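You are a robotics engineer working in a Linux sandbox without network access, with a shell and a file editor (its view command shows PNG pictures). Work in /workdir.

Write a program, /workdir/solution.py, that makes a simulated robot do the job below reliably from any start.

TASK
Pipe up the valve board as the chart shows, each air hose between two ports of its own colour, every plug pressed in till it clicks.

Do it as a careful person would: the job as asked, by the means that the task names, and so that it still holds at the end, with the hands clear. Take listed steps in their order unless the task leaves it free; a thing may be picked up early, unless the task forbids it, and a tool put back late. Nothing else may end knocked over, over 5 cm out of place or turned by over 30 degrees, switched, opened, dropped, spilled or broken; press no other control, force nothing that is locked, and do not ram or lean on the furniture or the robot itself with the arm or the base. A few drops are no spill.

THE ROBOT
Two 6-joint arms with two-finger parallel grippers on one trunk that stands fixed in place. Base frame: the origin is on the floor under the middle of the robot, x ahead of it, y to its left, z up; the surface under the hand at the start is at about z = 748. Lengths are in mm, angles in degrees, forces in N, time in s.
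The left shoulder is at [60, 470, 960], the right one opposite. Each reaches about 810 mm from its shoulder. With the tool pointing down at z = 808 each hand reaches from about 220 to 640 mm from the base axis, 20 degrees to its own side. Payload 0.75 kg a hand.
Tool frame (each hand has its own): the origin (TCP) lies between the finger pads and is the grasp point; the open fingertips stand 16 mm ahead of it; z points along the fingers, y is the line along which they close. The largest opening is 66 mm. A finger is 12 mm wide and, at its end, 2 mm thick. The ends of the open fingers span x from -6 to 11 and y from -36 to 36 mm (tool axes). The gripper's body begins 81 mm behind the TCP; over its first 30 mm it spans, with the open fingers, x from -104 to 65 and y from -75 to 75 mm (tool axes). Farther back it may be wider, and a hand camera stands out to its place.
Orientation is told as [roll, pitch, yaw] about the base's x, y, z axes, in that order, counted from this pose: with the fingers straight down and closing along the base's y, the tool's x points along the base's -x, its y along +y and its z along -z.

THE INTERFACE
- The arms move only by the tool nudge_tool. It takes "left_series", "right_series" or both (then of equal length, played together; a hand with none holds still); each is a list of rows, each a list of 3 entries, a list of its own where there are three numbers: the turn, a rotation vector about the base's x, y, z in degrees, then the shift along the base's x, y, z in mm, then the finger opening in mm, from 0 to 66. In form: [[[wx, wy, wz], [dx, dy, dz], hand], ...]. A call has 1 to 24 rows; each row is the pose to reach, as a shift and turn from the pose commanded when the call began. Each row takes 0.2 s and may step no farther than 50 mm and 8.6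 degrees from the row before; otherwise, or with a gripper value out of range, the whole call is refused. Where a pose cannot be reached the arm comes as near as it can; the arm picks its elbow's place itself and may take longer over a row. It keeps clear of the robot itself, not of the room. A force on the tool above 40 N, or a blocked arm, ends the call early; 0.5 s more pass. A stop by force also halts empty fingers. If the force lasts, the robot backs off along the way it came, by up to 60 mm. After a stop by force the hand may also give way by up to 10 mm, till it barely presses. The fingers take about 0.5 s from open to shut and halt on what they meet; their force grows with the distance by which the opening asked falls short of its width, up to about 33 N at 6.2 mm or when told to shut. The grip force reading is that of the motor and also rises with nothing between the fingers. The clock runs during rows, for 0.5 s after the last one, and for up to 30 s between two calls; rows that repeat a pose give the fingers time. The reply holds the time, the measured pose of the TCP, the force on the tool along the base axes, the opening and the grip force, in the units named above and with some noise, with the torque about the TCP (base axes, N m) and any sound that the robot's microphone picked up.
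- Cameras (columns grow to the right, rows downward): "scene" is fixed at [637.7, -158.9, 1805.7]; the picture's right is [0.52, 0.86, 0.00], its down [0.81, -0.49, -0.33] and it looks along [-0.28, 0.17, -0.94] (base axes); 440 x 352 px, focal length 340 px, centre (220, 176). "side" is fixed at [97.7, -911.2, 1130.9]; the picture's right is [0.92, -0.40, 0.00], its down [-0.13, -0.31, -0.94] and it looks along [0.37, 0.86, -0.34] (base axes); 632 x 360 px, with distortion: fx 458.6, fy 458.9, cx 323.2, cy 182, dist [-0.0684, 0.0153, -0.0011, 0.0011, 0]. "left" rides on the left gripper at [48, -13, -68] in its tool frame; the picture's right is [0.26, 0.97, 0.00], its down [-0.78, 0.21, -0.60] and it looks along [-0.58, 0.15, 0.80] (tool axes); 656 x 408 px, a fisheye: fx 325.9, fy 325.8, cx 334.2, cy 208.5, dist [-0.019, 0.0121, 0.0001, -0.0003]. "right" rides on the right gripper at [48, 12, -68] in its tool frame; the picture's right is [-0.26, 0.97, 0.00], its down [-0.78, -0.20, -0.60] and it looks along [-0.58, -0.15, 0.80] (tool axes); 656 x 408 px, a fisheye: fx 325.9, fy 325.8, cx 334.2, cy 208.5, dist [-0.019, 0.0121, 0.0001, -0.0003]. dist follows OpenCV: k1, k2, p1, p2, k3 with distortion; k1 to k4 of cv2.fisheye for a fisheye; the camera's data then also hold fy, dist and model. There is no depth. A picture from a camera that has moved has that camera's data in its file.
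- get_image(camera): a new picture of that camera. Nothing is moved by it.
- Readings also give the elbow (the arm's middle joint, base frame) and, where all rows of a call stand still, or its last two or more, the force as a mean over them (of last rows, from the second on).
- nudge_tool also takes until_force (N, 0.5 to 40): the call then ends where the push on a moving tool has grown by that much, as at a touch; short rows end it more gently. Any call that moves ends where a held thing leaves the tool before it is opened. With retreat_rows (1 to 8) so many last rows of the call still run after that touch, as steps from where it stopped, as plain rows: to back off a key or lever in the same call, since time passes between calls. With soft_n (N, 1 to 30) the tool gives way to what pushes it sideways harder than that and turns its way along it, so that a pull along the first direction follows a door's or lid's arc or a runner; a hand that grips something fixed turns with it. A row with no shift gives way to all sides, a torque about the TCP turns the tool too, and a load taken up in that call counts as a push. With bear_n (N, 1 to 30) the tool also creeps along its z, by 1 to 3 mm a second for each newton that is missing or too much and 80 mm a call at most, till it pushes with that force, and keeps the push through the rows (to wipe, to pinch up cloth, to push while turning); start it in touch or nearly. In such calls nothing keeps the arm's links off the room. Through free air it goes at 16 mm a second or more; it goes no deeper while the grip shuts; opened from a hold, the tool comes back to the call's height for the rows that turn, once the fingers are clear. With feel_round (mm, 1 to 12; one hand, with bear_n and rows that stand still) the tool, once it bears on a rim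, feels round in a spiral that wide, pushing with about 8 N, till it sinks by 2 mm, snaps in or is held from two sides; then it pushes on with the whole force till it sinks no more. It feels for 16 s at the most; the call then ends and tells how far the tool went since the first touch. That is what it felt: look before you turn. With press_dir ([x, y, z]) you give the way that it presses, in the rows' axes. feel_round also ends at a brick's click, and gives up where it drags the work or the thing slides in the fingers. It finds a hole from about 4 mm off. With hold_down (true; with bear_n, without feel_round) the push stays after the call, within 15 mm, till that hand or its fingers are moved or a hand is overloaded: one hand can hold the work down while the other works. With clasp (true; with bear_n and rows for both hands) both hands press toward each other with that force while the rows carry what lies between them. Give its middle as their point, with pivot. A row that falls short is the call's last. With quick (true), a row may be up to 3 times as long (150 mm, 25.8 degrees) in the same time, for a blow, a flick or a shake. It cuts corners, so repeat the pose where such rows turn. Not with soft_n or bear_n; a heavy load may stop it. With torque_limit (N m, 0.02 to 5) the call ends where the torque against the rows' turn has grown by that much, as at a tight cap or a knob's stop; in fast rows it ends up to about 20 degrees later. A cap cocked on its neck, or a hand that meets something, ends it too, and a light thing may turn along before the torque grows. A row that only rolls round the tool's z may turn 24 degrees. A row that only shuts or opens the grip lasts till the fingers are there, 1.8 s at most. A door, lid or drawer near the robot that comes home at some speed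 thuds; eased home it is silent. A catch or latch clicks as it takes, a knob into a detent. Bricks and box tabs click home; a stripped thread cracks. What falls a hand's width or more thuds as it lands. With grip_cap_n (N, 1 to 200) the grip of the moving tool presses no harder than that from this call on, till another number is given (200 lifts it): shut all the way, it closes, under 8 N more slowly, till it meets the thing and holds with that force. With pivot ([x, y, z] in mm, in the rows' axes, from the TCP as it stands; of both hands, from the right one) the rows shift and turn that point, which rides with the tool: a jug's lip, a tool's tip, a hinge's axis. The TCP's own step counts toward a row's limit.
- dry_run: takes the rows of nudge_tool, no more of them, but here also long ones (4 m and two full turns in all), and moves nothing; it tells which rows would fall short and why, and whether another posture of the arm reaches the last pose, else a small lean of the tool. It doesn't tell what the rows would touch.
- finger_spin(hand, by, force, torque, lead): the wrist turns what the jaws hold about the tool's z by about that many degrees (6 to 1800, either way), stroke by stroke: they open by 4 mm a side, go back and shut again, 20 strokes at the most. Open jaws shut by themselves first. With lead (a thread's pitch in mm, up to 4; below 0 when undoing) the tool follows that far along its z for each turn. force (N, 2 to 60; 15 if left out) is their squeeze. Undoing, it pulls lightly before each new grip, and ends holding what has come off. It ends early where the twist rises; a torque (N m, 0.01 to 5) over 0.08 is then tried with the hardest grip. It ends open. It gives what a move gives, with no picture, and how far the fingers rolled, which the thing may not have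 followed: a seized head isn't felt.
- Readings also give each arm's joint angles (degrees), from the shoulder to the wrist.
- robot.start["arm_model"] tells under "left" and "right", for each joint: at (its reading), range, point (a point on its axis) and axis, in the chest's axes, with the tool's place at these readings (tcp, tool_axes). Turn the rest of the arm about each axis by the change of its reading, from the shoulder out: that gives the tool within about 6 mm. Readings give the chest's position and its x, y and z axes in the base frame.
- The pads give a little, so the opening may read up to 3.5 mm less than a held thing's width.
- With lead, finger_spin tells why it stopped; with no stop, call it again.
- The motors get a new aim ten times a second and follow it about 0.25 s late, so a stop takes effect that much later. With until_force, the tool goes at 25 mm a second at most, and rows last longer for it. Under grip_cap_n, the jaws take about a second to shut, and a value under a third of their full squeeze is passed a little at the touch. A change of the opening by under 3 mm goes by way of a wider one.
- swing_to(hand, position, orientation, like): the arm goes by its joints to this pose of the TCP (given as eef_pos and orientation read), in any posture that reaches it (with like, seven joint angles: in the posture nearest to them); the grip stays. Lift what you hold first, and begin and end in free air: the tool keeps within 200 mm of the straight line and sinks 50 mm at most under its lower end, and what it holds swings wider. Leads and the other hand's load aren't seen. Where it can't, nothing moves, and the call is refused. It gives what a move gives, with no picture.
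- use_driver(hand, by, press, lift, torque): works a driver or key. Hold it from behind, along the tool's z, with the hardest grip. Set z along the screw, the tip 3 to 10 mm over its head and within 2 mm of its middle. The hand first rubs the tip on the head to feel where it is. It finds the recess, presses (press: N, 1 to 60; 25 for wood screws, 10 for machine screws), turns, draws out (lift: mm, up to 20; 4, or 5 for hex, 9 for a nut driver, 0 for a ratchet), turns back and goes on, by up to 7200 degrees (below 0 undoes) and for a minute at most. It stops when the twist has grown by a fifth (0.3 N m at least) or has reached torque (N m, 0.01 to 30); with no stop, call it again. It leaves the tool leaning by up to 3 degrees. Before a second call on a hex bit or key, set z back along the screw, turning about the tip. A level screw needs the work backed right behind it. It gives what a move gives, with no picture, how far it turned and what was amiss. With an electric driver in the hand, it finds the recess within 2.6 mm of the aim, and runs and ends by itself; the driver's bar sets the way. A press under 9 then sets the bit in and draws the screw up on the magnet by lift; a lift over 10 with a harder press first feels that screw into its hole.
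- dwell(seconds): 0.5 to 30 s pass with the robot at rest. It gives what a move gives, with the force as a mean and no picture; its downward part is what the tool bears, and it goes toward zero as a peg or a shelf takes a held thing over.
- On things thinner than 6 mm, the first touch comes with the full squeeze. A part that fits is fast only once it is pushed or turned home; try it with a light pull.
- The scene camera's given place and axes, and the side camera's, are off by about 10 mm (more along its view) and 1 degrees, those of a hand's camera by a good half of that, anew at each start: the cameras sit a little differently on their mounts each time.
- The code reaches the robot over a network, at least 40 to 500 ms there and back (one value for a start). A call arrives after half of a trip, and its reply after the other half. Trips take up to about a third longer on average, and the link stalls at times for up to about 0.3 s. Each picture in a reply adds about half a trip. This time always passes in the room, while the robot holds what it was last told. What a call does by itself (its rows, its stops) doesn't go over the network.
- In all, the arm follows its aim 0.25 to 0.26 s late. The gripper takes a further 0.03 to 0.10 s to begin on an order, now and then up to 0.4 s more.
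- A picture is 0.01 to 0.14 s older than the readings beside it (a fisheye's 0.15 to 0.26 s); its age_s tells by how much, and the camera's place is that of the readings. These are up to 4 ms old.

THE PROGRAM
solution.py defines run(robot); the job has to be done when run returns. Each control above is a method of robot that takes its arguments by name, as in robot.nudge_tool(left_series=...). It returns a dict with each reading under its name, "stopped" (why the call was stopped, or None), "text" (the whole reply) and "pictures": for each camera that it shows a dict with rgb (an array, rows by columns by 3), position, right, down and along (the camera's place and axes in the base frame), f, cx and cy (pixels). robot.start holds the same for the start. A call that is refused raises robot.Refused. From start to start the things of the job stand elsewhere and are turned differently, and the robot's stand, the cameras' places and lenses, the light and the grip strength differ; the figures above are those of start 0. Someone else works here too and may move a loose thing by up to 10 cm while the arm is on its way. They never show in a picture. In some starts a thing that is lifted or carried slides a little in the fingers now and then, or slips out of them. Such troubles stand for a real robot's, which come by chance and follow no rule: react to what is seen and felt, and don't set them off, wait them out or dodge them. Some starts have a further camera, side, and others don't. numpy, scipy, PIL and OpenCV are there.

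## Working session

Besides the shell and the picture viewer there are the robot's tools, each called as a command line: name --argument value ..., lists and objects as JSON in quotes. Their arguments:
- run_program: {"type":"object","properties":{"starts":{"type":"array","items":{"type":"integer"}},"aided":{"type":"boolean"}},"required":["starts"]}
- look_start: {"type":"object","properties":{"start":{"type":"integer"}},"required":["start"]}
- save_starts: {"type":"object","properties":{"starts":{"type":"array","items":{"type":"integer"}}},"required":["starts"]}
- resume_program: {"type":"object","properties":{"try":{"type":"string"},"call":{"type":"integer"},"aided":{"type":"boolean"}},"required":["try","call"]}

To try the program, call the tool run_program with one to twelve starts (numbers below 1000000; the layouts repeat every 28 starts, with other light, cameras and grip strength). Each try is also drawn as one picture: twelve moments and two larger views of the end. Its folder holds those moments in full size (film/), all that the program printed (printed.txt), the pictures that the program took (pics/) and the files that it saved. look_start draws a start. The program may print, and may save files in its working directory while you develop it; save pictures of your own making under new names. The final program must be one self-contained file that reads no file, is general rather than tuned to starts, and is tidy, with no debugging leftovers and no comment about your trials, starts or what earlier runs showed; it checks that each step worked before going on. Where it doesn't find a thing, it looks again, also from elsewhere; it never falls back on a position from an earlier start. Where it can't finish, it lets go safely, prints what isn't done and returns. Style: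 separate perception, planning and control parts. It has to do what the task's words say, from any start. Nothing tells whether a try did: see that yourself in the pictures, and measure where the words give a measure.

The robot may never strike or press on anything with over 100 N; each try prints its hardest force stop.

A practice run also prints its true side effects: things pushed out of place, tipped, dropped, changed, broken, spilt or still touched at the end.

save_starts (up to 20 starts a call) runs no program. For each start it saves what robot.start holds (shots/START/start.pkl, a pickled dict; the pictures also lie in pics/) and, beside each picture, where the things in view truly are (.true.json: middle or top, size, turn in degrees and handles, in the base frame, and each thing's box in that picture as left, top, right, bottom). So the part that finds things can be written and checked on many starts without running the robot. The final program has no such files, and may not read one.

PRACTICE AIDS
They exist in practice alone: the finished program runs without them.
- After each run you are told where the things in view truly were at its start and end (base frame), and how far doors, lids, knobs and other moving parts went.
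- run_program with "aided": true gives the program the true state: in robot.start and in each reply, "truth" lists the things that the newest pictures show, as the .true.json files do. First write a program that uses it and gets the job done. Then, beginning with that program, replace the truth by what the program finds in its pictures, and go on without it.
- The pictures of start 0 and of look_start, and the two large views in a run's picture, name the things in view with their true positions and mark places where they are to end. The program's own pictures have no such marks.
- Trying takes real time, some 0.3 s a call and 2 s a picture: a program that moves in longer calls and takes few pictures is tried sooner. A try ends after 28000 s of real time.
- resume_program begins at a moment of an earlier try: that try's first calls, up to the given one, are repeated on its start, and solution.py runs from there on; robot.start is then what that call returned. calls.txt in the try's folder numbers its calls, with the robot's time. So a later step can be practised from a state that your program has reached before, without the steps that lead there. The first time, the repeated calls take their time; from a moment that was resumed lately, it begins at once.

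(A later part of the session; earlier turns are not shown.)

```bash
cd /workdir; cat src/d_plan.py
```

```text
# ======================================================================================
# Planning
# ======================================================================================

# What stands on the board, in its axes: x from, x to, y from, y to, top.
BOARD_BOXES = np.array([
    (-250, 45, -185, 185, -47), (-42, 14, -155, 155, -19), (14, 42, -135, 90, -20),
    (-131, -99, 55, 155, -19), (-121, -109, 18, 55, -28), (-131, -99, -125, -25, -19), (-121, -109, -162, -125, -28),
    (-214, -182, -85, 15, -19), (-204, -192, -122, -85, -28), (-230, -180, 88, 152, -17), (-212, -184, 119, 148, 13),
] + [(x - 8, x + 8, y - 8, y + 8, 0) for x, y, _ in PORTS.values()], float)
SEATED_DEPTH = TIP_END - COLLAR_END
PLUG_STAND = COLLAR_END - FERRULE_END  # how far a seated plug stands over its port
GRIP_POINT = np.array([1.5, 0.0, 11.2])  # where a barrel's middle is to lie between the fingers
SLANT = 55.0  # between the fingers and a held plug
HOSE_GRIP = 55.0  # how far behind a barrel's middle a hose is held
STANDOFF = 50.0  # from where a hand takes its last look at what it is to grip
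TETHER_SPANS = ((125, 220), (160, 205), (195, 180), (225, 150))  # from a port to its hose's free end: out and up
FINGER_SPHERES = 28
OUTWARD = {"left": 1, "right": -1}


@functools.lru_cache(maxsize=64)
def hand_spheres(side, width):
    """The gripper as spheres in the tool's frame: x, y, z and radius; the fingers' come first."""
    spheres = []
    for sign, z in itertools.product((1, -1), (14.5, 8, 0, -10, -22, -38, -55)):
        radius = 1 + 0.165 * (16 - z)
        spheres += [(x, sign * (width / 2 + radius), z, radius)
                    for x in (-2 - 0.1 * (16 - z) + radius, 8 + 0.235 * (16 - z) - radius)]
    spheres += [(0, sign * (width / 2 + 12), -70, 20) for sign in (1, -1)]
    spheres += [(x, y, -94, 16) for x in (-16, 16) for y in (-58, -30, 0, 30, 58)]
    spheres += [(0, 0, z, 36) for z in (-125, -160, -195)]
    lens = -14 * OUTWARD[side]
    spheres += [(54, lens, -76, 16), (35, lens, -92, 10), (-80, 0, -100, 27), (-50, 0, -118, 18)]
    return np.array(spheres, float)


def placed(spheres, p, R):
    return np.c_[p + spheres[:, :3] @ R.T, spheres[:, 3]]


def lowest(side, R, width):
    """The height of a hand's lowest point over its TCP."""
    spheres = placed(hand_spheres(side, width), 0, R)
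    return (spheres[:, 2] - spheres[:, 3]).min()


def box_distance(points, boxes):
    """Each point's distance from the nearest of the boxes, which stand on the table."""
    x, y, z = points.T[:, :, None]
    gaps = np.stack([np.maximum(boxes[:, 0] - x, x - boxes[:, 1]), np.maximum(boxes[:, 2] - y, y - boxes[:, 3]),
                     z - boxes[:, 4]])
    return (np.linalg.norm(np.maximum(gaps, 0), axis=0) + np.minimum(gaps.max(axis=0), 0)).min(axis=1)


def arch(link):
    """Points along the hose that stands between two ports, in the board's axes."""
    a, b = (PORT_PLACE[port] + PLUG_STAND * UP for port in link)
    angle = np.linspace(0, np.pi, 27)[:, None]
    for height in np.arange(60, 200, 4.0):
        points = a + (b - a) * (1 - np.cos(angle)) / 2 + height * np.sin(angle) * UP
        if np.linalg.norm(np.diff(points, axis=0), axis=1).sum() > HOSE_LENGTH:
            break
    return points


class Room:
    """What the arms have to keep clear of."""

    def __init__(self, calibration):
        self.calibration = calibration
        self.seated = set()
        self.arches = {}
        self.arms = {}

    def spheres(self, side, q, width):
        """An arm as spheres in the base frame, with the plug that it holds."""
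        p, R = self.calibration.tool(side, q)
        hand, held = hand_spheres(side, width), self.arms[side].held
        if held is not None:
            hand = np.vstack([np.r_[held.tip - TIP_RADIUS * held.axis, TIP_RADIUS], hand])
        _, _, elbow, _, wrist, _ = self.calibration.kinematics[side].chain(q)[2]
        forearm = np.c_[np.linspace(wrist, elbow, 6)[1:], np.full(5, 38.0)]
        return np.vstack([placed(hand, p, R), forearm])

    def gaps(self, spheres):
        """Each sphere's distance from the table, the board with its seated plugs, and the chart."""
        points = self.calibration.to_board(spheres[:, :3])
        plugs = [(x - 7, x + 7, y - 7, y + 7, PLUG_STAND) for x, y, _ in map(PORTS.get, self.seated)]
        height = points[:, 2] + PORT_HEIGHT
        chart = np.max([75 + 0.3 * height - points[:, 0], np.abs(points[:, 1]) - 290, height - 300], axis=0)
        return np.min([box_distance(points, np.vstack([BOARD_BOXES] + plugs)), height, chart], axis=0) - spheres[:, 3]

    def hose_points(self):
        return self.calibration.from_board(np.vstack(list(self.arches.values()) + [[0, 0, -1e3]]))

    def hose_gap(self, spheres):
        return (np.linalg.norm(spheres[:, None, :3] - self.hose_points(), axis=-1).min(axis=1) - spheres[:, 3]).min()

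    def crowding(self, spheres, points=None):
        """How much standing hose a hand pushes aside that comes down to this place."""
        offsets = (self.hose_points() if points is None else points)[:, None] - spheres[:, :3]
        offsets[..., 2] = np.minimum(offsets[..., 2], 0)
        depth = (spheres[:, 3] + 10 - np.linalg.norm(offsets, axis=-1)).max(axis=1)
        return np.clip(depth / 15, 0, 1).sum()

    def clearance(self, postures, hoses=False):
        """The least room that the arms have in these postures; an arm without one stays where it is."""
        spheres = {side: self.spheres(side, postures.get(side, arm.q), arm.width) for side, arm in self.arms.items()}
        gaps = [self.gaps(spheres[side]).min() for side in postures]
        if hoses:
            gaps += [self.hose_gap(spheres[side]) for side in postures]
        return min(gaps + [apart(*spheres.values()) - 10])


def apart(a, b):
    return (np.linalg.norm(a[:, None, :3] - b[:, :3], axis=-1) - a[:, 3:] - b[:, 3]).min()


def joint_line(q0, q1, step=6.0):
    return list(np.linspace(q0, q1, int(np.abs(q1 - q0).max() / step) + 2)[1:])


def wrist_cost(q):
    """How awkward a posture is: near the wrist's singularity, or stretched, the arm is hard to steer."""
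    return max(0, 30 - q[4]) ** 2 / 25 + max(0, abs(q[3]) - 100) / 6 + max(0, 25 - q[2]) / 2


def posture(calibration, side, p, R):
    """The joint readings for a pose, with the wrist bent the usual way; None if there are none."""
    return next((q for q in calibration.readings_for(side, p, R) if q[4] > 14), None)


def raised(calibration, side, q, height):
    """A posture like this one with the tool so much higher, and nearer to the shoulder if need be."""
    p, R = calibration.tool(side, q)
    back = unit(calibration.kinematics[side].pivots[1] - p)
    for lean in (0, 0.3, 0.6):
        found = posture(calibration, side, p + height * (UP + lean * back), R)
        if found is not None and np.abs(found - q).max() < 70:
            return found
    return q + np.array([0, -height / 9, 0, 0, 0, 0])


def plan_route(room, goals, margin=25.0, tether=None):
    """Waypoints (arms by joints) that take the arms to their goals clear of the room; None if there are none.

    The tether is the least and the most that the two tools may be apart on the way."""
    sides, calibration = list(goals), room.calibration
    q0, q1 = np.array([room.arms[side].q for side in sides]), np.array(list(goals.values()))

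    def lifted(q, height):
        return np.array([raised(calibration, side, joints, height) for side, joints in zip(sides, q)]) if height else q

    def routes():
        for up, down in sorted(itertools.product((0, 60, 130, 220), repeat=2), key=sum):
            a, b = lifted(q0, up), lifted(q1, down)
            yield [a, b, q1]
            if len(sides) == 2:
                for share in ([[0.7], [0.1]], [[0.1], [0.7]]):
                    yield [a, a + (b - a) * share, b, q1]

    def span(q):
        postures = dict(zip(sides, q))
        left, right = (calibration.tool(side, postures.get(side, arm.q))[0] for side, arm in room.arms.items())
        return np.linalg.norm(left - right)

    for hoses in (True, False):
        first, last = (room.clearance(dict(zip(sides, q)), hoses) for q in (q0, q1))
        for route in routes():
            path = [q for a, b in zip([q0] + route, route) for q in joint_line(a, b)]
            if all(room.clearance(dict(zip(sides, q)), hoses)
                   > min(margin, first - 2 + 0.3 * np.abs(q - q0).max(), last - 2 + 0.3 * np.abs(q - q1).max())
                   and (tether is None or tether[0] < span(q) < tether[1]) for q in path):
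                return route
    return None


def grasp_axes(axis, approach, slant):
    """The tool's axes for a thing along this axis that lies at a slant to the fingers."""
    s, c = np.sin(np.radians(slant)), np.cos(np.radians(slant))
    x, z = s * axis - c * approach, c * axis + s * approach
    return np.column_stack([x, np.cross(z, x), z])


def square_to(axis, direction):
    return unit(direction - (direction @ axis) * axis)


def plan_grasps(room, side, centre, axis, width, slants=(SLANT,), toward=-UP, other_q=None):
    """Ways to grip a barrel or a piece of hose, the best first: cost, approach direction and slant."""
    calibration, grasps = room.calibration, []
    other = next(arm for name, arm in room.arms.items() if name != side)
    others = room.spheres(other.side, other.q if other_q is None else other_q, other.width)
    downward = square_to(axis, np.array([0.01, 0, -1]))
    for slant, roll in itertools.product(slants, range(-180, 180, 10)):
        approach = rot(axis * roll) @ downward
        R = grasp_axes(axis, approach, slant)
        if room.gaps(placed(hand_spheres(side, width), centre - R @ GRIP_POINT, R)).min() < -3:
            continue
        near, far = (posture(calibration, side, centre - R @ GRIP_POINT - back * approach, R) for back in (0, STANDOFF))
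        if near is None or far is None or np.abs(near - far).max() > 45:
            continue
        spheres = room.spheres(side, near, width)
        gaps = np.minimum(room.gaps(spheres), room.gaps(room.spheres(side, far, width)))
        tips, body, between = gaps[:FINGER_SPHERES].min(), gaps[FINGER_SPHERES:].min(), apart(spheres, others)
        if tips > -3 and body > 3 and between > 12:
            cost = wrist_cost(near) + wrist_cost(far) / 2 + room.crowding(spheres) + abs(slant - slants[0]) / 4
            cost += max(0, 1 - tips) + max(0, 12 - body) / 3 + max(0, 40 - between) / 6
            cost += angle_between(approach, toward) / 12 + np.abs(far - room.arms[side].q).max() / 60
            grasps.append((cost, approach, slant))
    return sorted(grasps, key=lambda grasp: grasp[0])


def slant_of(held):
    return np.degrees(np.arctan2(held.axis[0], held.axis[2]))


def well_held(held):
    """Whether a barrel lies between the fingers so that they can press it home."""
    return abs(held.centre[0] - GRIP_POINT[0]) < 6 and 2 < held.centre[2] < 14 and abs(slant_of(held) - SLANT) < 12


def grip_spot(plug, by_hose):
    return plug.centre - HOSE_GRIP * by_hose * plug.axis


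def upright(held, azimuth):
    """The tool's axes that stand a held plug on its tip, the fingers pointing toward the azimuth."""
    R = tool_axes(azimuth, 90 - slant_of(held), camera_up=False)
    return rot_between(R @ held.axis, -UP) @ R


USUAL_HOLD = Plug(None, GRIP_POINT, [np.sin(np.radians(SLANT)), 0, np.cos(np.radians(SLANT))])


def insertion_poses(room, side, port, toward, held):
    """The azimuths from which a hand can seat a plug in a port, each with its cost and the arm's spheres.

    The hand should about face the hose's other end."""
    calibration = room.calibration
    for azimuth in range(-140, 141, 10):
        R = upright(held, azimuth)
        seated, above = (posture(calibration, side, calibration.port(port) + height * UP - R @ held.tip, R)
                         for height in (-SEATED_DEPTH, 60))
        if seated is None or above is None or np.abs(seated - above).max() > 45:
            continue
        spheres = room.spheres(side, seated, 24)[int(room.arms[side].held is not None):]
        gaps = room.gaps(spheres)
        tips, body = gaps[:FINGER_SPHERES].min(), gaps[FINGER_SPHERES:].min()
        if tips > 0 and body > 2:
            cost = wrist_cost(seated) + max(0, 4 - tips) + max(0, 12 - body) / 2 + (wrap(azimuth - toward) / 40) ** 2
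            yield azimuth, cost, spheres


def plan_insertions(room, side, port, toward, held):
    """The azimuths from which a hand can seat a plug in a port, the best first."""
    poses = insertion_poses(room, side, port, toward, held)
    return [azimuth for azimuth, *_ in sorted(poses, key=lambda pose: pose[1] + room.crowding(pose[2]))]


def facing(calibration, side, link, port):
    """Where a hose runs from the hand that seats it: to the other hand at first, then to its seated end."""
    if port == link[0]:
        return -90 * OUTWARD[side]
    return azimuth_of(calibration.port(link[0]) - calibration.port(port))


class Schedule:
    """Weighs the orders in which the links can be piped, and the hands for their ports, by the hoses in the way."""

    REGRIP = 8.0  # the cost of one hand seating both ends

    def __init__(self, room, links):
        calibration, self.links, self.poses = room.calibration, links, {}
        arches = {link: calibration.from_board(arch(link)) for link in links}
        for link, end, side in itertools.product(links, (0, 1), SIDES):
            poses = insertion_poses(room, side, link[end], facing(calibration, side, link, link[end]), USUAL_HOLD)
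            self.poses[link[end], side] = [(cost, {other: room.crowding(spheres, arches[other]) for other in links})
                                           for _, cost, spheres in poses]

    def port_cost(self, port, side, done):
        return min((cost + sum(map(crowding.get, done)) for cost, crowding in self.poses[port, side]), default=200)

    def hands(self, link, done):
        """The cost of piping a link after those that are done, and the best hand for each of its ports."""
        return min((self.port_cost(link[0], a, done) + self.port_cost(link[1], b, done) + self.REGRIP * (a == b), (a, b))
                   for a, b in itertools.product(SIDES, repeat=2))

    @functools.lru_cache(maxsize=None)
    def cost(self, link, done):
        """The cost of piping this link next, and all the others after it."""
        after = done | {link}
        return self.hands(link, done)[0] + min((self.cost(other, after) for other in self.links if other not in after), default=0)


def viewing_posture(room, side, target, distance, orientations, gaze=24.0):
    """The handiest posture from which a hand's camera sees a point, so many degrees off the way its fingers point."""
    calibration = room.calibration
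    spot = calibration.seat(side)[0] * [1, 0.5, 1] + distance * rot([0, -gaze, 0])[:, 2]
    options = [posture(calibration, side, target - R @ spot, R) for R in orientations]
    costs = [(wrist_cost(q) + np.abs(q - room.arms[side].q).max() / 60 + rank / 2, rank)
             for rank, q in enumerate(options) if q is not None and room.clearance({side: q}) > 12]
    return options[min(costs)[1]] if costs else None


def within_reach(calibration, side, p, R):
    """The posture for this pose, or for the nearest one toward the arm's shoulder that is handy."""
    shoulder = calibration.kinematics[side].pivots[1]
    for back in range(0, 300, 25):
        q = posture(calibration, side, p + back * unit((shoulder - p) * [1, 1, 0]), R)
        if q is not None and q[2] > 20:
            return q
    return None


def resting_posture(calibration, side):
    return posture(calibration, side, np.array([300, OUTWARD[side] * 380, 1040.0]), tool_axes(-OUTWARD[side] * 40, 70, False))


def dangling_posture(calibration, side, held, place, azimuth):
    """A posture from which a hose droops forward, clear of the hand; and about where its free plug then hangs."""
    R = tool_axes(azimuth, 107 - slant_of(held), False)
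    return within_reach(calibration, side, np.array(place, float), R), place + 92 * heading(azimuth) - 180 * UP


def presenting_posture(calibration, side, held):
    return dangling_posture(calibration, side, held, (340, OUTWARD[side] * 130, 1215), -OUTWARD[side] * 45)


def tethered_postures(room, side, port, bearings, elevations, looks):
    """Postures in which a hand holds up one end of a hose, with little slack, while the other is at a port.

    Each comes with its cost and the hand's bearing from the port; it looks so many degrees past the port."""
    calibration, width = room.calibration, room.arms[side].width
    for bearing, (distance, height), look, elevation in itertools.product(bearings, TETHER_SPANS, looks, elevations):
        p = calibration.port(port) + distance * heading(bearing) + height * UP
        q = posture(calibration, side, p, tool_axes(bearing + 180 + look, elevation, False))
        if q is not None and q[2] > 10:
            spheres = room.spheres(side, q, width)
            if room.gaps(spheres).min() > 25:
                yield wrist_cost(q) + 2 * room.crowding(spheres) + max(0, q[4] - 70) / 10 + abs(look) / 25, bearing, q


def waiting_posture(room, side, port, azimuth, other_q):
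    """Where a hand holds the other end of a hose that goes into a port from this azimuth.

    The hands face each other, so that the hose can't fall behind a gripper."""
    arm = room.arms[side]
    others = room.spheres(arm.other.side, other_q, arm.other.width)
    options = [(cost + ((bearing - azimuth) / 45) ** 2, q)
               for cost, bearing, q in tethered_postures(room, side, port, azimuth + np.arange(-75, 76, 15), (55, 35), (-25, 0, 25))
               if apart(room.spheres(side, q, arm.width), others) > 90]
    return min(options, key=lambda option: option[0], default=(0, None))[1]


def offering_posture(room, side, port):
    """Where a hand offers the free end of a hose that is seated in a port, and the way that the other hand comes.

    The hands face each other, and the hose leaves sideways between them."""
    arm, options = room.arms[side], []
    postures = tethered_postures(room, side, port, range(105, 256, 15), [90 - slant_of(arm.held)], OUTWARD[side] * np.array([-30, -50, -70]))
    for cost, bearing, q in sorted(postures, key=lambda option: option[0])[:25]:
        p, R = room.calibration.tool(side, q)
        plug, toward = arm.held.moved(p, R), -R[:, 2] * [1, 1, 0]
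        grasps = plan_grasps(room, arm.other.side, grip_spot(plug, not arm.by_hose), plug.axis, 40, toward=toward, other_q=q)
        options += [(cost + grasp_cost + max(0, 70 - angle_between(approach, heading(bearing))) / 5, q, approach)
                    for grasp_cost, approach, _ in grasps if angle_between(approach, toward) < 35]
    return min(options, key=lambda option: option[0], default=(0, None, None))[1:]
```

```bash
cd /workdir; cat src/e_control.py src/x_dev.py src/x_exp.py; cat src/a_geometry.py
```

```text
# ======================================================================================
# Control: the arms
# ======================================================================================

class Trouble(Exception):
    """A step didn't work."""


class Unreachable(Trouble):
    """A move couldn't be planned; nothing has moved."""


class Arm:
    """Moves one arm to true poses, making up for its calibration and for its joints' friction and sag."""

    COMPLIANCE = np.array([0.5, 0.23, 0.25, 0.8, 0.42, 0.8])  # degrees for each N m

    def __init__(self, robot, side, room):
        self.robot, self.side, self.room, self.calibration = robot, side, room, room.calibration
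        self.kinematics = self.calibration.kinematics[side]
        self.width = 66.0
        self.held = None  # the plug that it holds or that hangs just below its fingers, in the tool's frame
        self.by_hose = False
        self.heard = ""
        self.read(robot.start)
        self.command = self.q.copy()
        room.arms[side] = self

    def read(self, reply):
        self.reply = reply
        self.q = self.kinematics.measured(reply)

    @property
    def pose(self):
        return self.calibration.tool(self.side, self.q)

    @property
    def opening(self):
        return self.reply[self.side + "_width"]

    @property
    def force(self):
        return np.array(self.reply[self.side + "_contact_force"])

    @property
    def other(self):
        return next(arm for arm in self.room.arms.values() if arm is not self)

    def posture(self, p, R):
        return posture(self.calibration, self.side, p, R)

    def wake(self):
        """Makes the commanded pose a known one."""
        p, R = self.kinematics.pose(self.q)
        orientation = Rotation.from_matrix(R @ np.diag([-1.0, 1.0, -1.0])).as_euler("xyz", degrees=True)
        self.command = self.kinematics.refine(self.q, p + 15 * UP, R)
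        self.read(self.robot.swing_to(hand=self.side, position=(p + 15 * UP).tolist(), orientation=orientation.tolist()))

    def _lag_band(self, q):
        """By how much each joint's command leads its reading when it turns backward, and when forward."""
        p, R, pivots, hinges = self.kinematics.chain(q)
        loads = ((1, (pivots[1] + pivots[2]) / 2, 9.8), (2, (pivots[2] + pivots[4]) / 2, 7.8), (5, p - 110 * R[:, 2], 8.8))
        torque = np.zeros(6)
        for last, centre, weight in loads:
            torque[:last + 1] += np.sum(hinges * np.cross(centre - pivots, -UP * weight), axis=1)[:last + 1] / 1000
        low = np.array([0, -0.32, -0.2, -0.8, -0.4, 0]) * torque - [0.12, 0, 0.02, 0.2, 0.22, 0.2]
        high = np.array([0, -0.033, -0.08, -0.8, -0.4, 0]) * torque + [0.12, 0, 0.37, 0.2, 0.16, 0.2]
        return np.minimum(low, high), np.maximum(low, high)

    def commands(self, path):
        """The commands that make the joints follow this path."""
        q, lag, commands = self.q, self.command - self.q, []
        for goal in path:
            low, high = self._lag_band(goal)
            share, lag = np.clip((goal - q) / 0.12, -1, 1), np.clip(lag, low, high)
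            lag = lag + np.abs(share) * (np.where(share > 0, high, low) - lag)
            q = goal
            commands.append(q + lag)
        return commands

    def pushing(self, p, R, force, point):
        """The command under which the tool, held at a pose, pushes with this force at a point of its frame."""
        q = self.calibration.readings_for(self.side, p, R, self.q)
        jacobian, (low, high) = self.kinematics.jacobian(q), self._lag_band(q)
        torque = (np.degrees(jacobian[:3]).T @ force + jacobian[3:].T @ np.cross(R @ point, force)) / 1000
        return q + (low + high) / 2 + (high - low) / 2 * np.clip(torque / 0.3, -1, 1) + self.COMPLIANCE * torque

    def straight(self, p, R=None, step=12.0):
        """The joint path that takes the tool straight to a true pose, so many mm to the row."""
        p0, R0 = self.pose
        turn = np.zeros(3) if R is None else rotvec(R @ R0.T)
        count = int(max(np.linalg.norm(p - p0) / step, np.linalg.norm(turn) / 5)) + 1
        path = [self.q]
        for share in np.arange(1, count + 1) / count:
            path.append(self.calibration.readings_for(self.side, p0 + share * (p - p0), rot(share * turn) @ R0, path[-1]))
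            if not self.kinematics.allows(path[-1], 1) or np.abs(path[-1] - path[-2]).max() > 25:
                raise Unreachable(f"the {self.side} arm can't go straight there")
        return path[1:]

    def send(self, commands, width=None, hold=0):
        self.width = self.width if width is None else float(width)
        play({self: commands}, hold)

    def line(self, p, R=None, width=None, step=12.0, hold=0):
        self.send(self.commands(self.straight(p, R, step)), width, hold)

    def travel(self, q, width=None, **options):
        self.width = self.width if width is None else float(width)
        travel({self: q}, **options)

    def grip(self, width, rows=3):
        self.send([self.command] * rows, width)

    def look(self):
        """A picture from this hand's camera, at rest."""
        camera = self.calibration.view(self.side, self.robot.get_image(camera=self.side)["pictures"][self.side], self.q)
        camera.width = self.opening
        return camera


def row_count(arms, q0, q1):
    """How many rows of full length it takes the arms from one set of joint angles to the next."""
    counts = [np.abs(q1 - q0).max() / 12]
    for arm, a, b in zip(arms, q0, q1):
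        (p0, R0), (p1, R1) = arm.kinematics.pose(a), arm.kinematics.pose(b)
        counts += [np.linalg.norm(p1 - p0) / 44, np.linalg.norm(rotvec(R1 @ R0.T)) / 7.8]
    return max(counts)


def play(commands, hold=0):
    """Plays the arms' joint commands as rows; raises Trouble if the robot stops or a hand loses its hold."""
    arms = list(commands)
    rows = [np.array([arm.command for arm in arms])]
    for row in np.stack(list(commands.values()), axis=1):
        rows += list(np.linspace(rows[-1], row, int(row_count(arms, rows[-1], row)) + 2)[1:])
    rows = np.array(rows[1:] + rows[-1:] * hold)
    everyone = list(arms[0].room.arms.values())
    for arm in arms:
        arm.heard = ""
    for chunk in np.array_split(rows, -(-len(rows) // 24)):
        series = {}
        for arm, path in zip(arms, np.swapaxes(chunk, 0, 1)):
            p0, R0 = arm.kinematics.pose(arm.command)
            series[arm.side + "_series"] = [[rotvec(R @ R0.T).tolist(), (p - p0).tolist(), arm.width]
                                            for p, R in map(arm.kinematics.pose, path)]
            arm.command = path[-1]
        reply = arms[0].robot.nudge_tool(**series)
        halted = reply["stopped"] or "commanded pose is now" in reply["text"]
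        for arm in everyone:
            arm.read(reply)
            arm.heard += " ".join(line for line in reply["text"].splitlines() if line.startswith("heard"))
            if halted and arm in arms:
                arm.command = arm.q.copy()
        lost = [arm for arm in everyone if arm.held is not None and arm.opening < (2 if arm.by_hose else 8)]
        for arm in lost:
            arm.held = None
        if lost or halted:
            raise Trouble(f"the {lost[0].side} hand lost its hold" if lost else reply["stopped"] or "a move fell short")


def travel(goals, speed=0.85, hold=0, **limits):
    """Takes arms to postures together, by a planned route and gently at both ends."""
    arms = list(goals)
    if any(q is None for q in goals.values()):
        raise Unreachable("a pose is out of reach")
    route = plan_route(arms[0].room, {arm.side: q for arm, q in goals.items()}, **limits)
    if route is None:
        raise Unreachable("there is no clear way")
    corners = [np.array([arm.q for arm in arms])] + route
    fine = np.array(corners[:1] + [q for a, b in zip(corners, corners[1:]) for q in joint_line(a, b, 4.0)])
    along = np.r_[0, np.cumsum([row_count(arms, a, b) + 1e-6 for a, b in zip(fine, fine[1:])])]
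    pace = np.ones(int(along[-1] / speed + 1.3) + (along[-1] > 1.5 * speed))
    pace[[0, -1]] = 0.4
    path = interp1d(along / along[-1], fine, axis=0)(np.minimum(np.cumsum(pace) / pace.sum(), 1))
    play({arm: arm.commands(path[:, k]) for k, arm in enumerate(arms)}, hold)
    for arm, q in goals.items():
        if np.linalg.norm(arm.kinematics.pose(q)[0] - arm.kinematics.pose(arm.q)[0]) > 15:
            raise Trouble(f"something holds the {arm.side} arm back")


# ---- development only ----
import pickle, time, traceback, os
np.set_printoptions(precision=2,suppress=True,linewidth=220)
SPY=None
def say(*a):
    if SPY: print('[%d %.0fs]'%(SPY.n,SPY.t),*a,file=SPY.f,flush=True)
def snap(robot):
    robot.get_image(camera='scene')
    if 'side' in robot.start['pictures']: robot.get_image(camera='side')
def where(arm,q):
    p,R=arm.calibration.tool(arm.side,q); return '%s az %.0f el %.0f q %s'%(arm.calibration.to_board(p).round(),azimuth_of(R[:,2]),-np.degrees(np.arcsin(R[2,2])),q.round())
def truth_near(p):
    if not SPY or not SPY.truth: return None
    t=SPY.truth; t=t['things'] if isinstance(t,dict) else t
    t=[x for x in t if x['name']==p.colour+' hose plug']
    if not t: return None
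    x=min(t,key=lambda x:np.linalg.norm(x['centre']-p.centre)); return (x['centre']-p.centre-9*p.axis).round(1).tolist(),x.get('tilt')
class Spy:
    def __init__(s,robot,replay=None):
        s.r=robot; s.start=robot.start; s.Refused=robot.Refused; s.n=0; s.f=open('log.txt','w'); s.truth=robot.start.get('truth'); s.t=0; s.out=open('log.pkl','wb'); s.old=[]
        if replay:
            f=open(f'/workdir/runs/{replay[0]}/log.pkl','rb'); s.start=pickle.load(f); s.old=[pickle.load(f) for _ in range(replay[1])]
        pickle.dump(s.start,s.out)
    def __getattr__(s,name):
        def call(**kw):
            if s.n<len(s.old):
                n0,kw0,r=s.old[s.n]; assert n0==name,(s.n,n0,name); pickle.dump((name,kw0,r),s.out)
                r=dict(r,pictures={k:dict(p,rgb=cv2.imdecode(p['rgb'],1)) for k,p in r.get('pictures',{}).items()})
            else:
                r=getattr(s.r,name)(**kw)
                pickle.dump((name,kw,dict(r,pictures={k:dict(p,rgb=cv2.imencode('.png',p['rgb'])[1]) for k,p in r.get('pictures',{}).items()})),s.out)
            s.out.flush(); s.n+=1; s.t=r.get('time_s',s.t)
            if r.get('truth'): s.truth=r['truth']
            if 'text' in r and name!='get_image':
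                extra=[l for l in r['text'].split('\n') if l and not l.startswith(('left','right','chest','time_s','stops so far'))]
                if extra: say('   TEXT',extra)
            return r
        return call
def state(job):
    os.makedirs('state',exist_ok=True)
    pickle.dump(dict(x=job.calibration.x,cov=job.calibration.cov,seated=job.room.seated,link=job.link,hands=job.hands,arches=job.room.arches,arms={k:{n:(v.__dict__ if isinstance(v,Plug) else v) for n,v in a.__dict__.items() if n in('command','width','held','by_hose')} for k,a in job.arms.items()}),open('state/%d.pkl'%SPY.n,'wb'))
def run(robot):
    global SPY
    SPY=robot=Spy(robot,globals().get('REPLAY'))
    try: main(robot)
    except Exception: say(traceback.format_exc())
    say('END cpu %.0f'%time.process_time())
def main(robot):
    job=Job(robot); job.prepare(); job.work(); state(job); say('DONE',len(job.done))
"""Pipe up the valve board: plug each air hose into the two ports that the chart gives for it.

Lengths are in mm, angles in degrees, forces in N.  The parts of this file:
  geometry    rotations, the cameras, the arms' kinematics
  perception  the board and the self-calibration on it, the chart, hoses and plugs
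  planning    grasps, insertion poses and paths that keep clear of the room
  control     moving an arm, and the skills built on that
  the job     which hose goes where, and in which order
"""
import contextlib
import functools
import itertools

import cv2
import numpy as np
from scipy.interpolate import interp1d
from scipy.spatial.transform import Rotation

# ======================================================================================
# Geometry
# ======================================================================================

UP = np.array([0.0, 0.0, 1.0])
SIDES = ("left", "right")


def unit(v):
    v = np.asarray(v, float)
    return v / (np.linalg.norm(v, axis=-1, keepdims=True) + 1e-12)


def rot(vector):
    """The rotation matrix of a rotation vector."""
    return cv2.Rodrigues(np.radians(np.asarray(vector, float)))[0]


def rotvec(matrix):
    return Rotation.from_matrix(matrix).as_rotvec(degrees=True)


def rot_between(a, b):
    """The smallest rotation that takes direction a to direction b."""
    axis = np.cross(a, b)
    return rot(unit(axis) * np.degrees(np.arctan2(np.linalg.norm(axis), np.dot(a, b))))


def angle_between(a, b):
    return np.degrees(np.arccos(np.clip(np.sum(unit(a) * unit(b), axis=-1), -1, 1)))


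def wrap(angle):
    return (angle + 180.0) % 360.0 - 180.0


def heading(azimuth):
    return np.array([np.cos(np.radians(azimuth)), np.sin(np.radians(azimuth)), 0.0])


def azimuth_of(v):
    return np.degrees(np.arctan2(v[1], v[0]))


def tool_axes(azimuth, elevation, camera_up):
    """Axes of a tool that points toward the azimuth, so many degrees below the horizontal."""
    s, c = np.sin(np.radians(elevation)), np.cos(np.radians(elevation))
    z = heading(azimuth) * c - UP * s
    x = (heading(azimuth) * s + UP * c) * (1 if camera_up else -1)
    return np.column_stack([x, np.cross(z, x), z])


def read_pose(reply, side):
    turn = Rotation.from_euler("xyz", reply[side + "_orientation"], degrees=True).as_matrix()
    return np.array(reply[side + "_eef_pos"], float), turn @ np.diag([-1.0, 1.0, -1.0])


def least_squares(residuals, x, priors, rounds=3, scale=1.0):
    """Robust Gauss-Newton; the last so many residuals are priors and keep their full weight."""
    x = np.array(x, float)
    for _ in range(rounds):
        r = residuals(x)
        jacobian = np.array([(residuals(x + 1e-3 * e) - r) / 1e-3 for e in np.eye(len(x))]).T
        weight = 1 / (1 + (r / scale) ** 2)
        weight[len(r) - priors:] = 1
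        x -= np.linalg.solve(jacobian.T @ (jacobian * weight[:, None]), jacobian.T @ (weight * r))
    return x


class Camera:
    """A hand camera's fisheye picture, with the place from which it was taken."""

    def __init__(self, picture):
        self.rgb = picture["rgb"]
        self.p = np.array(picture["position"], float)
        u, _, vt = np.linalg.svd(np.array([picture["right"], picture["down"], picture["along"]], float).T)
        self.R = u @ vt
        self.f = np.array([picture["f"], picture["fy"]], float)
        self.centre = np.array([picture["cx"], picture["cy"]], float)
        self.dist = np.array(picture["dist"][:4], float)
        self.cache = {}

    def placed(self, p, R):
        other = Camera.__new__(Camera)
        other.__dict__.update(self.__dict__, p=p, R=R)
        return other

    def _stretch(self, angle):
        k, a = self.dist, angle * angle
        return 1 + a * (k[0] + a * (k[1] + a * (k[2] + a * k[3])))

    def project(self, points):
        v = (np.asarray(points, float) - self.p) @ self.R
        r = np.hypot(v[..., 0], v[..., 1]) + 1e-9
        angle = np.arctan2(r, v[..., 2])
        return v[..., :2] * (angle * self._stretch(angle) / r)[..., None] * self.f + self.centre

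    def ray(self, pixels):
        m = (np.asarray(pixels, float) - self.centre) / self.f
        r = np.linalg.norm(m, axis=-1) + 1e-12
        angle = r
        for _ in range(5):
            angle = r / self._stretch(angle)
        return np.concatenate([m * (np.sin(angle) / r)[..., None], np.cos(angle)[..., None]], -1) @ self.R.T

    def at_height(self, pixels, z):
        ray = self.ray(pixels)
        return self.p + ray * ((z - self.p[2]) / ray[..., 2])[..., None]

    def shows(self, pixels, margin=4):
        rows, columns = self.rgb.shape[:2]
        u, v = pixels[..., 0], pixels[..., 1]
        in_lens = np.linalg.norm((pixels - self.centre) / self.f, axis=-1) < 1.02
        return (u > margin) & (u < columns - margin) & (v > margin) & (v < rows - margin) & in_lens

    def sample(self, image, points):
        """The image's values where the points (rows by columns by 3) appear."""
        pixels = self.project(points).astype(np.float32)
        return cv2.remap(image, pixels[..., 0], pixels[..., 1], cv2.INTER_LINEAR)


class Kinematics:
    """A six-joint arm with a spherical wrist, from the model that the robot gives."""

    def __init__(self, start, side):
        model = start["arm_model"][side]
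        self.side = side
        self.live = [i for i, (low, high) in enumerate(model["range"]) if high > low]
        self.limits = np.array(model["range"], float)[self.live]
        chest = np.array(start["chest position"], float)
        u, _, vt = np.linalg.svd(np.array(model["tool_axes"], float).T)
        self.tcp, self.axes = np.array(model["tcp"]) + chest, u @ vt
        self.pivots = np.array(model["point"], float)[self.live] + chest
        self.hinges = unit(np.array(model["axis"], float)[self.live])
        self.tcp, self.axes, self.pivots, self.hinges = self.chain(-np.array(model["at"])[self.live])

    def chain(self, q):
        """The tool's place and axes, and each joint's point and axis."""
        R, t, pivots, hinges = np.eye(3), np.zeros(3), [], []
        for pivot, hinge, angle in zip(self.pivots, self.hinges, q):
            pivots.append(R @ pivot + t)
            hinges.append(R @ hinge)
            turn = rot(hinge * angle)
            t, R = t + R @ (pivot - turn @ pivot), R @ turn
        return R @ self.tcp + t, R @ self.axes, np.array(pivots), np.array(hinges)

    def pose(self, q):
        return self.chain(q)[:2]

    def jacobian(self, q):
        p, _, pivots, hinges = self.chain(q)
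        return np.vstack([np.radians(np.cross(hinges, p - pivots)).T, hinges.T])

    def refine(self, q, p, R, rounds=3, trust=0.02):
        """The joint angles near q that give this pose; trust weighs q against the pose."""
        weight = np.array([1, 1, 1, 3, 3, 3.0])
        first = q = np.array(q, float)
        for _ in range(rounds):
            p1, R1 = self.pose(q)
            error = np.r_[p - p1, rotvec(R @ R1.T)] * weight
            J = self.jacobian(q) * weight[:, None]
            q = q + np.linalg.solve(J.T @ J + trust ** 2 * np.eye(6), J.T @ error + trust ** 2 * (first - q))
        return q

    def measured(self, reply):
        """Joint angles that agree best with both the joint and the pose readings."""
        q = np.array(reply[self.side + "_joint angles"], float)[self.live]
        return self.refine(q, *read_pose(reply, self.side), rounds=1, trust=2.0)

    def solutions(self, p, R, margin=4.0):
        """All elbow-up joint angles that give this pose and keep a margin to the joints' limits."""
        base, shoulder, elbow, _, wrist, _ = self.pivots
        turn = R @ self.axes.T
        target = p + turn @ (wrist - self.tcp)
        ahead = np.cross(self.hinges[1], UP)
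        q1 = wrap(azimuth_of(target - base) - azimuth_of(ahead)) * np.sign(self.hinges[0][2])
        upper, fore = [complex(v @ ahead, v[2]) for v in (elbow - shoulder, wrist - elbow)]
        reach = complex(np.hypot(*(target - base)[:2]), target[2] - shoulder[2])
        cosine = (abs(reach) ** 2 - abs(upper) ** 2 - abs(fore) ** 2) / (2 * abs(upper) * abs(fore))
        if abs(cosine) > 1:
            return []
        q3 = np.angle(fore / upper) + np.arccos(cosine)
        q2 = np.angle((upper + fore * np.exp(-1j * q3)) / reach)
        arm = np.r_[q1, np.degrees([q2, q3])]
        for hinge, angle in zip(self.hinges, arm):
            turn = rot(hinge * angle).T @ turn
        roll, pitch = self.hinges[3], self.hinges[4]
        frame = np.column_stack([roll, pitch, np.cross(roll, pitch)])
        m = frame.T @ turn @ frame
        a, b, c = np.degrees([np.arctan2(m[1, 0], -m[2, 0]), np.arccos(np.clip(m[0, 0], -1, 1)),
                              np.arctan2(m[0, 1], m[0, 2])])
        sense = np.sign(roll @ self.hinges[5])
        found = [np.r_[arm, wrap(a + half), pitched, wrap(sense * (c + half))] for half, pitched in ((0, b), (180, -b))]
        return [q for q in found if self.allows(q, margin)]

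    def allows(self, q, margin=0.0):
        return bool(np.all(q > self.limits[:, 0] + margin) and np.all(q < self.limits[:, 1] - margin))
```

```bash
cd /workdir; cat src/c_plugs.py; grep -n "^def \|^class \|    def \|^[A-Z_]* = " src/b_board.py
```

```text
# ======================================================================================
# Perception: plugs and hoses
# ======================================================================================

# Places along a plug's axis, from the middle of its coloured barrel toward its tip.
TIP_END, COLLAR_END, BARREL_END, FERRULE_END = 28.0, 16.0, 10.0, -15.5
BARREL_RADIUS, TIP_RADIUS, HOSE_RADIUS = 7.0, 3.0, 3.0
HOSE_LENGTH = 390.0
BLENDS = {"red": (1, -0.5, -0.5), "yellow": (0.5, 0.5, -1), "blue": (-0.5, -0.5, 1), "grey": (0.5, 0.1, 0.4)}

# Spots on and beside a plug: group, place along the axis, place across it, the plug's radius there.
PLUG_SPOTS = np.array(
    [(0, s, t, 7) for s in (-7, -2.5, 2.5, 7) for t in (-5, -2, 2, 5)]
    + [(1, s, t, 0) for s in (-7, 0, 7) for t in (-9.5, 9.5)]
    + [(2, 13, t, 7) for t in (-4, 0, 4)] + [(2, s, 0, 3) for s in (20, 25)]
    + [(3, -13, t, 4) for t in (-1.5, 1.5)]
    + [(4, s, 0, 3) for s in (-19, -23, -27)]
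    + [(5, s, t, 0) for s in (-19, -25) for t in (-6, 6)], float)


class Plug:
    """A plug's estimated pose: its barrel's middle, the direction of its tip, and their covariance."""

    def __init__(self, colour, centre, axis, cov=None, score=0.0):
        self.colour, self.centre, self.axis, self.score = colour, np.array(centre, float), unit(axis), score
        self.cov = np.zeros((6, 6)) if cov is None else cov

    @property
    def tip(self):
        return self.centre + TIP_END * self.axis

    def blurred(self, mm, degrees):
        spread = np.r_[np.broadcast_to(mm, 3), np.radians(np.broadcast_to(degrees, 3))]
        return Plug(self.colour, self.centre, self.axis, self.cov + np.diag(spread ** 2), self.score)

    def moved(self, p, R):
        """This plug, given in a frame that has this place and these axes, in the outer frame."""
        both = np.kron(np.eye(2), R)
        return Plug(self.colour, p + R @ self.centre, R @ self.axis, both @ self.cov @ both.T, self.score)

    def within(self, p, R):
        return self.moved(-R.T @ p, R.T)


def unhidden(camera, points):
    """Which points the picture shows, past the hand's own wedge-shaped fingers."""
    p, R = camera.tool
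    eye, rays = (camera.p - p) @ R, (points - camera.p) @ R
    shown = camera.shows(camera.project(points), 2)
    for sign in (1, -1):
        faces = np.array([(0, 0, 1), (0, 0, -1), (-1, 0, 0.1), (1, 0, 0.235), (0, -sign, 0), (0, sign, 0.33)])
        limits = np.array([16, 60, 3.6, 11.8, -camera.width / 2 - 1, camera.width / 2 + 8.3])
        slopes = rays @ faces.T + 1e-9
        crossings = (limits - faces @ eye) / slopes
        shown &= np.where(slopes < 0, crossings, 0).max(axis=-1) > np.where(slopes > 0, crossings, 1).min(axis=-1)
    return shown


def colourness(camera, colour):
    """1 where a pixel clearly has the hose's colour, 0 where it clearly hasn't."""
    if (colour, "sure") not in camera.cache:
        camera.cache[colour, "sure"] = np.clip((colour_maps(camera, colour)[1] - 0.13) / 0.22, 0, 1)
    return camera.cache[colour, "sure"]


def view_frame(camera, centre, axis):
    """The directions square to a plug's axis that lie across the view, and toward the camera."""
    across = unit(np.cross(axis, centre - camera.p))
    return across, np.cross(axis, across)


def plug_scores(camera, colour, centres, axes):
    """How well the picture's colours agree with plugs in these poses, at most 1."""
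    group, s, t, radius = PLUG_SPOTS.T
    across, toward = view_frame(camera, centres, axes)
    local = np.array([s, t, np.sqrt(np.maximum(radius ** 2 - t ** 2, 0))]).T
    points = centres[:, None] + local @ np.stack([axes, across, toward], axis=1)
    values, seen = camera.sample(colourness(camera, colour), points), unhidden(camera, points)
    members = (group[:, None] == np.arange(6)) / np.bincount(group.astype(int))
    weight, unseen = seen @ members, np.array([0, 0.15, 0.15, 0.15, 0.6, 0.15])
    barrel, beside, steel, ferrule, hose, by_hose = (((values * seen) @ members + 0.05 * unseen) / (weight + 0.05)).T
    shape = (1 - beside) * (1 - steel) * (1 - 0.4 * ferrule) * (0.5 + 0.5 * hose * (1 - by_hose))
    return barrel ** 2 * shape * np.minimum(weight[:, 0] / 0.6, 1)


def plug_edges(camera, centre, axis):
    """Points on a plug's visible edges, the directions out across them, and which are edges of its colour."""
    across, toward = view_frame(camera, centre, axis)
    height, ahead = (camera.p - centre) @ toward, (camera.p - centre) @ axis
    rows = []

    def sides(radius, places, coloured):
        lean = radius / max(height, 2 * radius)
        rows.extend((s, k * radius * np.sqrt(1 - lean ** 2), radius * lean, 0, k, coloured) for s in places for k in (-1, 1))

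    def ring(s, radius, near, out, places, coloured):
        rows.extend((s, t, (1 if near else -1) * np.sqrt(radius ** 2 - t ** 2), out, 0, coloured) for t in places)

    sides(BARREL_RADIUS - 0.18, np.linspace(-8, 8.5, 10), 1)
    ring(BARREL_END, BARREL_RADIUS, True, 1, np.linspace(-5.5, 5.5, 9), 1)
    ring(0.3 - BARREL_END, BARREL_RADIUS - 0.4, ahead > -BARREL_END, -1, (-5.4, -4.6, 4.6, 5.4), 1)
    if ahead < 0.5 * height:
        ring(FERRULE_END, HOSE_RADIUS + 0.3, True, 1, (-1.5, 0, 1.5), 1)
    sides(BARREL_RADIUS - 0.2, (12, 14), 0)
    ring(COLLAR_END - 0.3, BARREL_RADIUS - 0.2, ahead < COLLAR_END, 1, (-5.4, -4.4, 4.4, 5.4), 0)
    if ahead > -0.8 * height:
        sides(TIP_RADIUS - 0.1, (20, 22.5, 25), 0)
        ring(TIP_END - 0.9, TIP_RADIUS - 0.8, ahead < TIP_END, 1, (-1.2, 0, 1.2), 0)
    rows, frame = np.array(rows, float), np.array([axis, across, toward])
    return centre + rows[:, :3] @ frame, rows[:, 3:5] @ frame[:2], rows[:, 5] > 0


def contrast_edges(rgb, pixels, normals, reach):
    """How far along each normal the picture changes most steeply, and by how much."""
    found = [falling_edges(image, pixels, normals, reach) for image in (rgb, -rgb)]
    first = found[0][1] * np.exp(-0.5 * (found[0][0] / reach) ** 2) > found[1][1] * np.exp(-0.5 * (found[1][0] / reach) ** 2)
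    return np.where(first, found[0], found[1])


def fit_plug(camera, prior, first=None, reaches=(3.0, 2.0, 1.2, 0.8, 0.7)):
    """Updates a plug's pose on its edges in a picture; first is where to begin, if not at the prior."""
    first = first or prior
    x0, x = np.r_[prior.centre, prior.axis], np.r_[first.centre, first.axis]
    knowledge = np.linalg.inv(prior.cov)
    share, tint, grey = colour_maps(camera, prior.colour)[1], blend(camera, prior.colour), blend(camera, "grey")
    for reach in reaches:
        points, out, coloured = plug_edges(camera, x[:3], x[3:])
        pixels = camera.project(points)
        scale = camera.f[0] / np.linalg.norm(x[:3] - camera.p)
        normals = unit(camera.project(points + out) - pixels)
        span = float(np.clip(np.round(reach * scale), 2, 12))
        off, fall = np.where(coloured, falling_edges(tint if reach < 1 else 200 * share, pixels, normals, span),
                             contrast_edges(grey, pixels, normals, span))
        seen = unhidden(camera, points)
        usual = np.where(coloured, max(np.percentile(fall[coloured], 50), 4), 16)
        strength = np.clip(fall / usual, 0, 1) ** 2 * seen * np.where(coloured, 1, 0.5 * (reach < 1.5))
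        arms, normals3 = points - x[:3], np.stack([np.sum((camera.project(points + 0.1 * e) - pixels) * normals, axis=1) * 10
                                                   for e in np.eye(3)], axis=1)
        # A change of the axis turns the plug about its barrel's middle.
        jacobian = np.c_[normals3, np.cross(np.cross(arms, normals3), x[3:])]
        step, sigma = np.zeros(6), 0.45 + 0.05 * scale
        for gate in (span, 2 * sigma, 1.5 * sigma):
            weight = strength / sigma ** 2 / (1 + ((off - jacobian @ step) / gate) ** 2) ** 2
            information = knowledge + jacobian.T @ (jacobian * weight[:, None])
            step = np.linalg.solve(information, jacobian.T @ (weight * off) + knowledge @ (x0 - x))
        x = np.r_[x[:3] + step[:3], unit(x[3:] + step[3:])]
    agrees = np.minimum(strength * 4, 1) * (np.abs(off - jacobian @ step) < 2 * sigma)
    rim = agrees[coloured].sum() / max(seen[coloured].sum(), 16)
    steel = (agrees[~coloured].sum() + 1) / (seen[~coloured].sum() + 2)
    score = plug_scores(camera, prior.colour, x[None, :3], x[None, 3:])[0] * rim * (0.6 + 0.4 * steel)
    return Plug(prior.colour, x[:3], x[3:], np.linalg.inv(information), score)


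def track_plug(camera, prior):
    """Updates a plug's pose on a picture in which it may lie some millimetres from where it is expected."""
    across, _ = view_frame(camera, prior.centre, prior.axis)
    ray = unit(prior.centre - camera.p)
    steps = np.array(list(itertools.product(np.arange(-8, 8.1, 2), np.arange(-8, 8.1, 2), (-10, 0, 10))))
    centres = prior.centre + steps[:, :2] @ [across, np.cross(ray, across)]
    axes = unit(prior.axis + np.outer(np.radians(steps[:, 2]), across))
    best = np.argmax(plug_scores(camera, prior.colour, centres, axes) - 0.003 * np.abs(steps).sum(axis=1))
    return fit_plug(camera, prior, Plug(prior.colour, centres[best], axes[best]))


def blend(camera, name):
    """A linear blend of a picture's channels, in which blur doesn't shift an edge."""
    if (name, "blend") not in camera.cache:
        camera.cache[name, "blend"] = cv2.GaussianBlur(camera.rgb.astype(np.float32) @ np.float32(BLENDS[name]), (0, 0), 0.6)
    return camera.cache[name, "blend"]


def find_plugs(camera, colour, allowed):
    """The plugs of this colour in a picture, the clearest first; allowed tells which places are of interest."""
    mask = cv2.morphologyEx((colourness(camera, colour) > 0.5).astype(np.uint8), cv2.MORPH_CLOSE, np.ones((3, 3)))
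    thickness = cv2.GaussianBlur(cv2.distanceTransform(mask, cv2.DIST_L2, 5), (0, 0), 1.0)
    rows, columns = np.nonzero((thickness == cv2.dilate(thickness, np.ones((7, 7)))) & (thickness > 2.8))
    turn, tilt, shift, size = np.array(list(itertools.product(
        np.radians(np.arange(0, 360, 15)), np.radians([-40, 0, 40]), (-3, 0, 3), (0.72, 0.86, 1)))).T
    guesses = []
    for row, column in zip(rows, columns):
        ray, distance = camera.ray([column, row]), BARREL_RADIUS * camera.f[0] / (thickness[row, column] + 0.3)
        if not allowed(camera.p + np.outer((0.72, 0.86, 1, 1.1), ray) * distance).any():
            continue
        u = unit(np.cross(ray, camera.R[:, 1]))
        axes = (np.outer(np.cos(turn), u) + np.outer(np.sin(turn), np.cross(ray, u))) * np.cos(tilt)[:, None] + np.outer(np.sin(tilt), ray)
        centres = camera.p + np.outer(size * distance, ray) + shift[:, None] * axes
        scores = plug_scores(camera, colour, centres, axes)
        best = np.argmax(scores)
        guesses.append(Plug(colour, centres[best], axes[best], score=scores[best]))
    plugs = []
    for guess in sorted(guesses, key=lambda plug: -plug.score)[:12]:
        if guess.score > 0.3:
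            plug = fit_plug(camera, guess.blurred(0.2 * np.linalg.norm(guess.centre - camera.p), 25))
            if plug.score > 0.3 and allowed(plug.centre[None])[0]:
                plugs.append(plug)
    plugs.sort(key=lambda plug: -plug.score)
    return [plug for i, plug in enumerate(plugs) if all(
        np.linalg.norm(np.cross(other.centre - camera.p, unit(plug.centre - camera.p))) > 9 for other in plugs[:i])]


def side_by_side(plugs, reach=12.0):
    """The plugs, without the poorer sightings of one and the same."""
    plugs = sorted(plugs, key=lambda plug: -plug.score)
    return [plug for i, plug in enumerate(plugs) if all(np.linalg.norm(other.centre - plug.centre) > reach for other in plugs[:i])]


def lying_plugs(cameras, table_z, allowed):
    """The plugs that lie on the table or on other hoses, from some views."""
    found = []
    for camera, colour in itertools.product(cameras, COLOURS):
        def low(points):
            rays = unit(points - camera.p)
            return (np.abs(points[:, 2] - table_z - 10) < 45) & allowed(camera.p + rays * (table_z + 8 - camera.p[2]) / rays[:, 2:])

        for plug in find_plugs(camera, colour, low):
            level = Plug(colour, camera.at_height(camera.project(plug.centre), table_z + 8), plug.axis * [1, 1, 0])
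            found.append(fit_plug(camera, level.blurred((6, 6, 3), (15, 15, 6))))
    return side_by_side([plug for plug in found if plug.score > 0.25])


def table_maps(cameras, grid):
    """For each hose colour, where it lies on the table; each spot is taken from the nearest view that shows it."""
    nearness = np.array([unhidden(camera, grid) / np.linalg.norm(grid - camera.p, axis=-1) for camera in cameras])
    best = np.argmax(nearness, axis=0)
    return {colour: (np.choose(best, [camera.sample(colourness(camera, colour), grid) for camera in cameras]) > 0.45)
            & (nearness.max(axis=0) > 0) for colour in COLOURS}


def judge_plugs(plugs, maps, corner):
    """Notes for each lying plug the room beside it, and whether its hose runs uncovered to another plug."""
    def at(image, plug, along, across):
        s, t = np.meshgrid(along, across, indexing="ij")
        cells = plug.centre[:2] - corner + s[..., None] * plug.axis[:2] + t[..., None] * unit(np.cross(UP, plug.axis))[:2]
        cells = np.clip(np.round(cells).astype(int), 0, np.array(image.shape) - 1)
        return image[cells[..., 0], cells[..., 1]]

    labels = {colour: cv2.connectedComponents(cv2.morphologyEx(seen.astype(np.uint8), cv2.MORPH_CLOSE, np.ones((3, 3))))[1]
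              for colour, seen in maps.items()}
    pieces = [(plug.colour, np.bincount(at(labels[plug.colour], plug, np.arange(-24, -17), np.arange(-3, 4)).ravel(),
                                        minlength=2)[1:].argmax()) for plug in plugs]
    taken = np.any(list(maps.values()), axis=0)
    for plug, piece in zip(plugs, pieces):
        offsets = np.arange(9.5, 24)
        blocked = sum(at(taken, plug, np.arange(-12, 11), sign * offsets).sum(axis=0) > 2 for sign in (1, -1))
        plug.room = offsets[np.argmax(blocked > 0)] - BARREL_RADIUS if blocked.any() else 17.0
        plug.uncovered = pieces.count(piece) > 1
8:PORTS = {
15:PORT_PLACE = {name: np.array([x, y, 0.0]) for name, (x, y, _) in PORTS.items()}
16:PORT_COLOUR = {name: colour for name, (_, _, colour) in PORTS.items()}
17:COLOURS = ("red", "blue", "yellow")
18:CAP_PROFILE = ((0, 6.6), (-1.1, 7.45), (-2.8, 7.6), (-4.4, 6.4))  # height and radius of a port's cap
19:BORE_RADIUS = 4.0
20:PORT_HEIGHT = 55.0  # over the table
21:ROUGH_TABLE_Z = 740.0
24:def tints(rgb):
32:def colour_maps(camera, colour):
41:def ground_grid(low, high, z, scale):
47:def circle(centre, axis, radius, count=32):
53:def cap_points(port):
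57:def outline(camera, points, count):
64:    def at(s):
74:def falling_edges(image, pixels, normals, reach):
87:def find_board(camera):
98:        def mean_over(mask):
128:def cap_candidates(camera, port, colour, reach):
136:    def fill(outline_pixels, value):
152:def measure_cap(camera, port, colour, pixel):
170:class Calibration:
178:    def __init__(self, start, kinematics):
188:    def set_board(self, board):
194:    def table_z(self):
197:    def from_board(self, points, x=None):
201:    def to_board(self, points):
204:    def port(self, name):
207:    def _foot(self, side, x):
212:    def tool(self, side, q, x=None):
219:    def readings_for(self, side, p, R, near=None):
228:    def seat(self, side, x=None):
234:    def view(self, side, picture, q):
241:    def place(self, camera, x=None, jitter=np.zeros(6)):
249:    def _predict(self, camera, names, x):
253:        def pixels(state, jitter=np.zeros(6)):
262:    def _match(self, camera, names):
293:    def _correct(self, camera, seen):
309:    def learn(self, camera, names):
```

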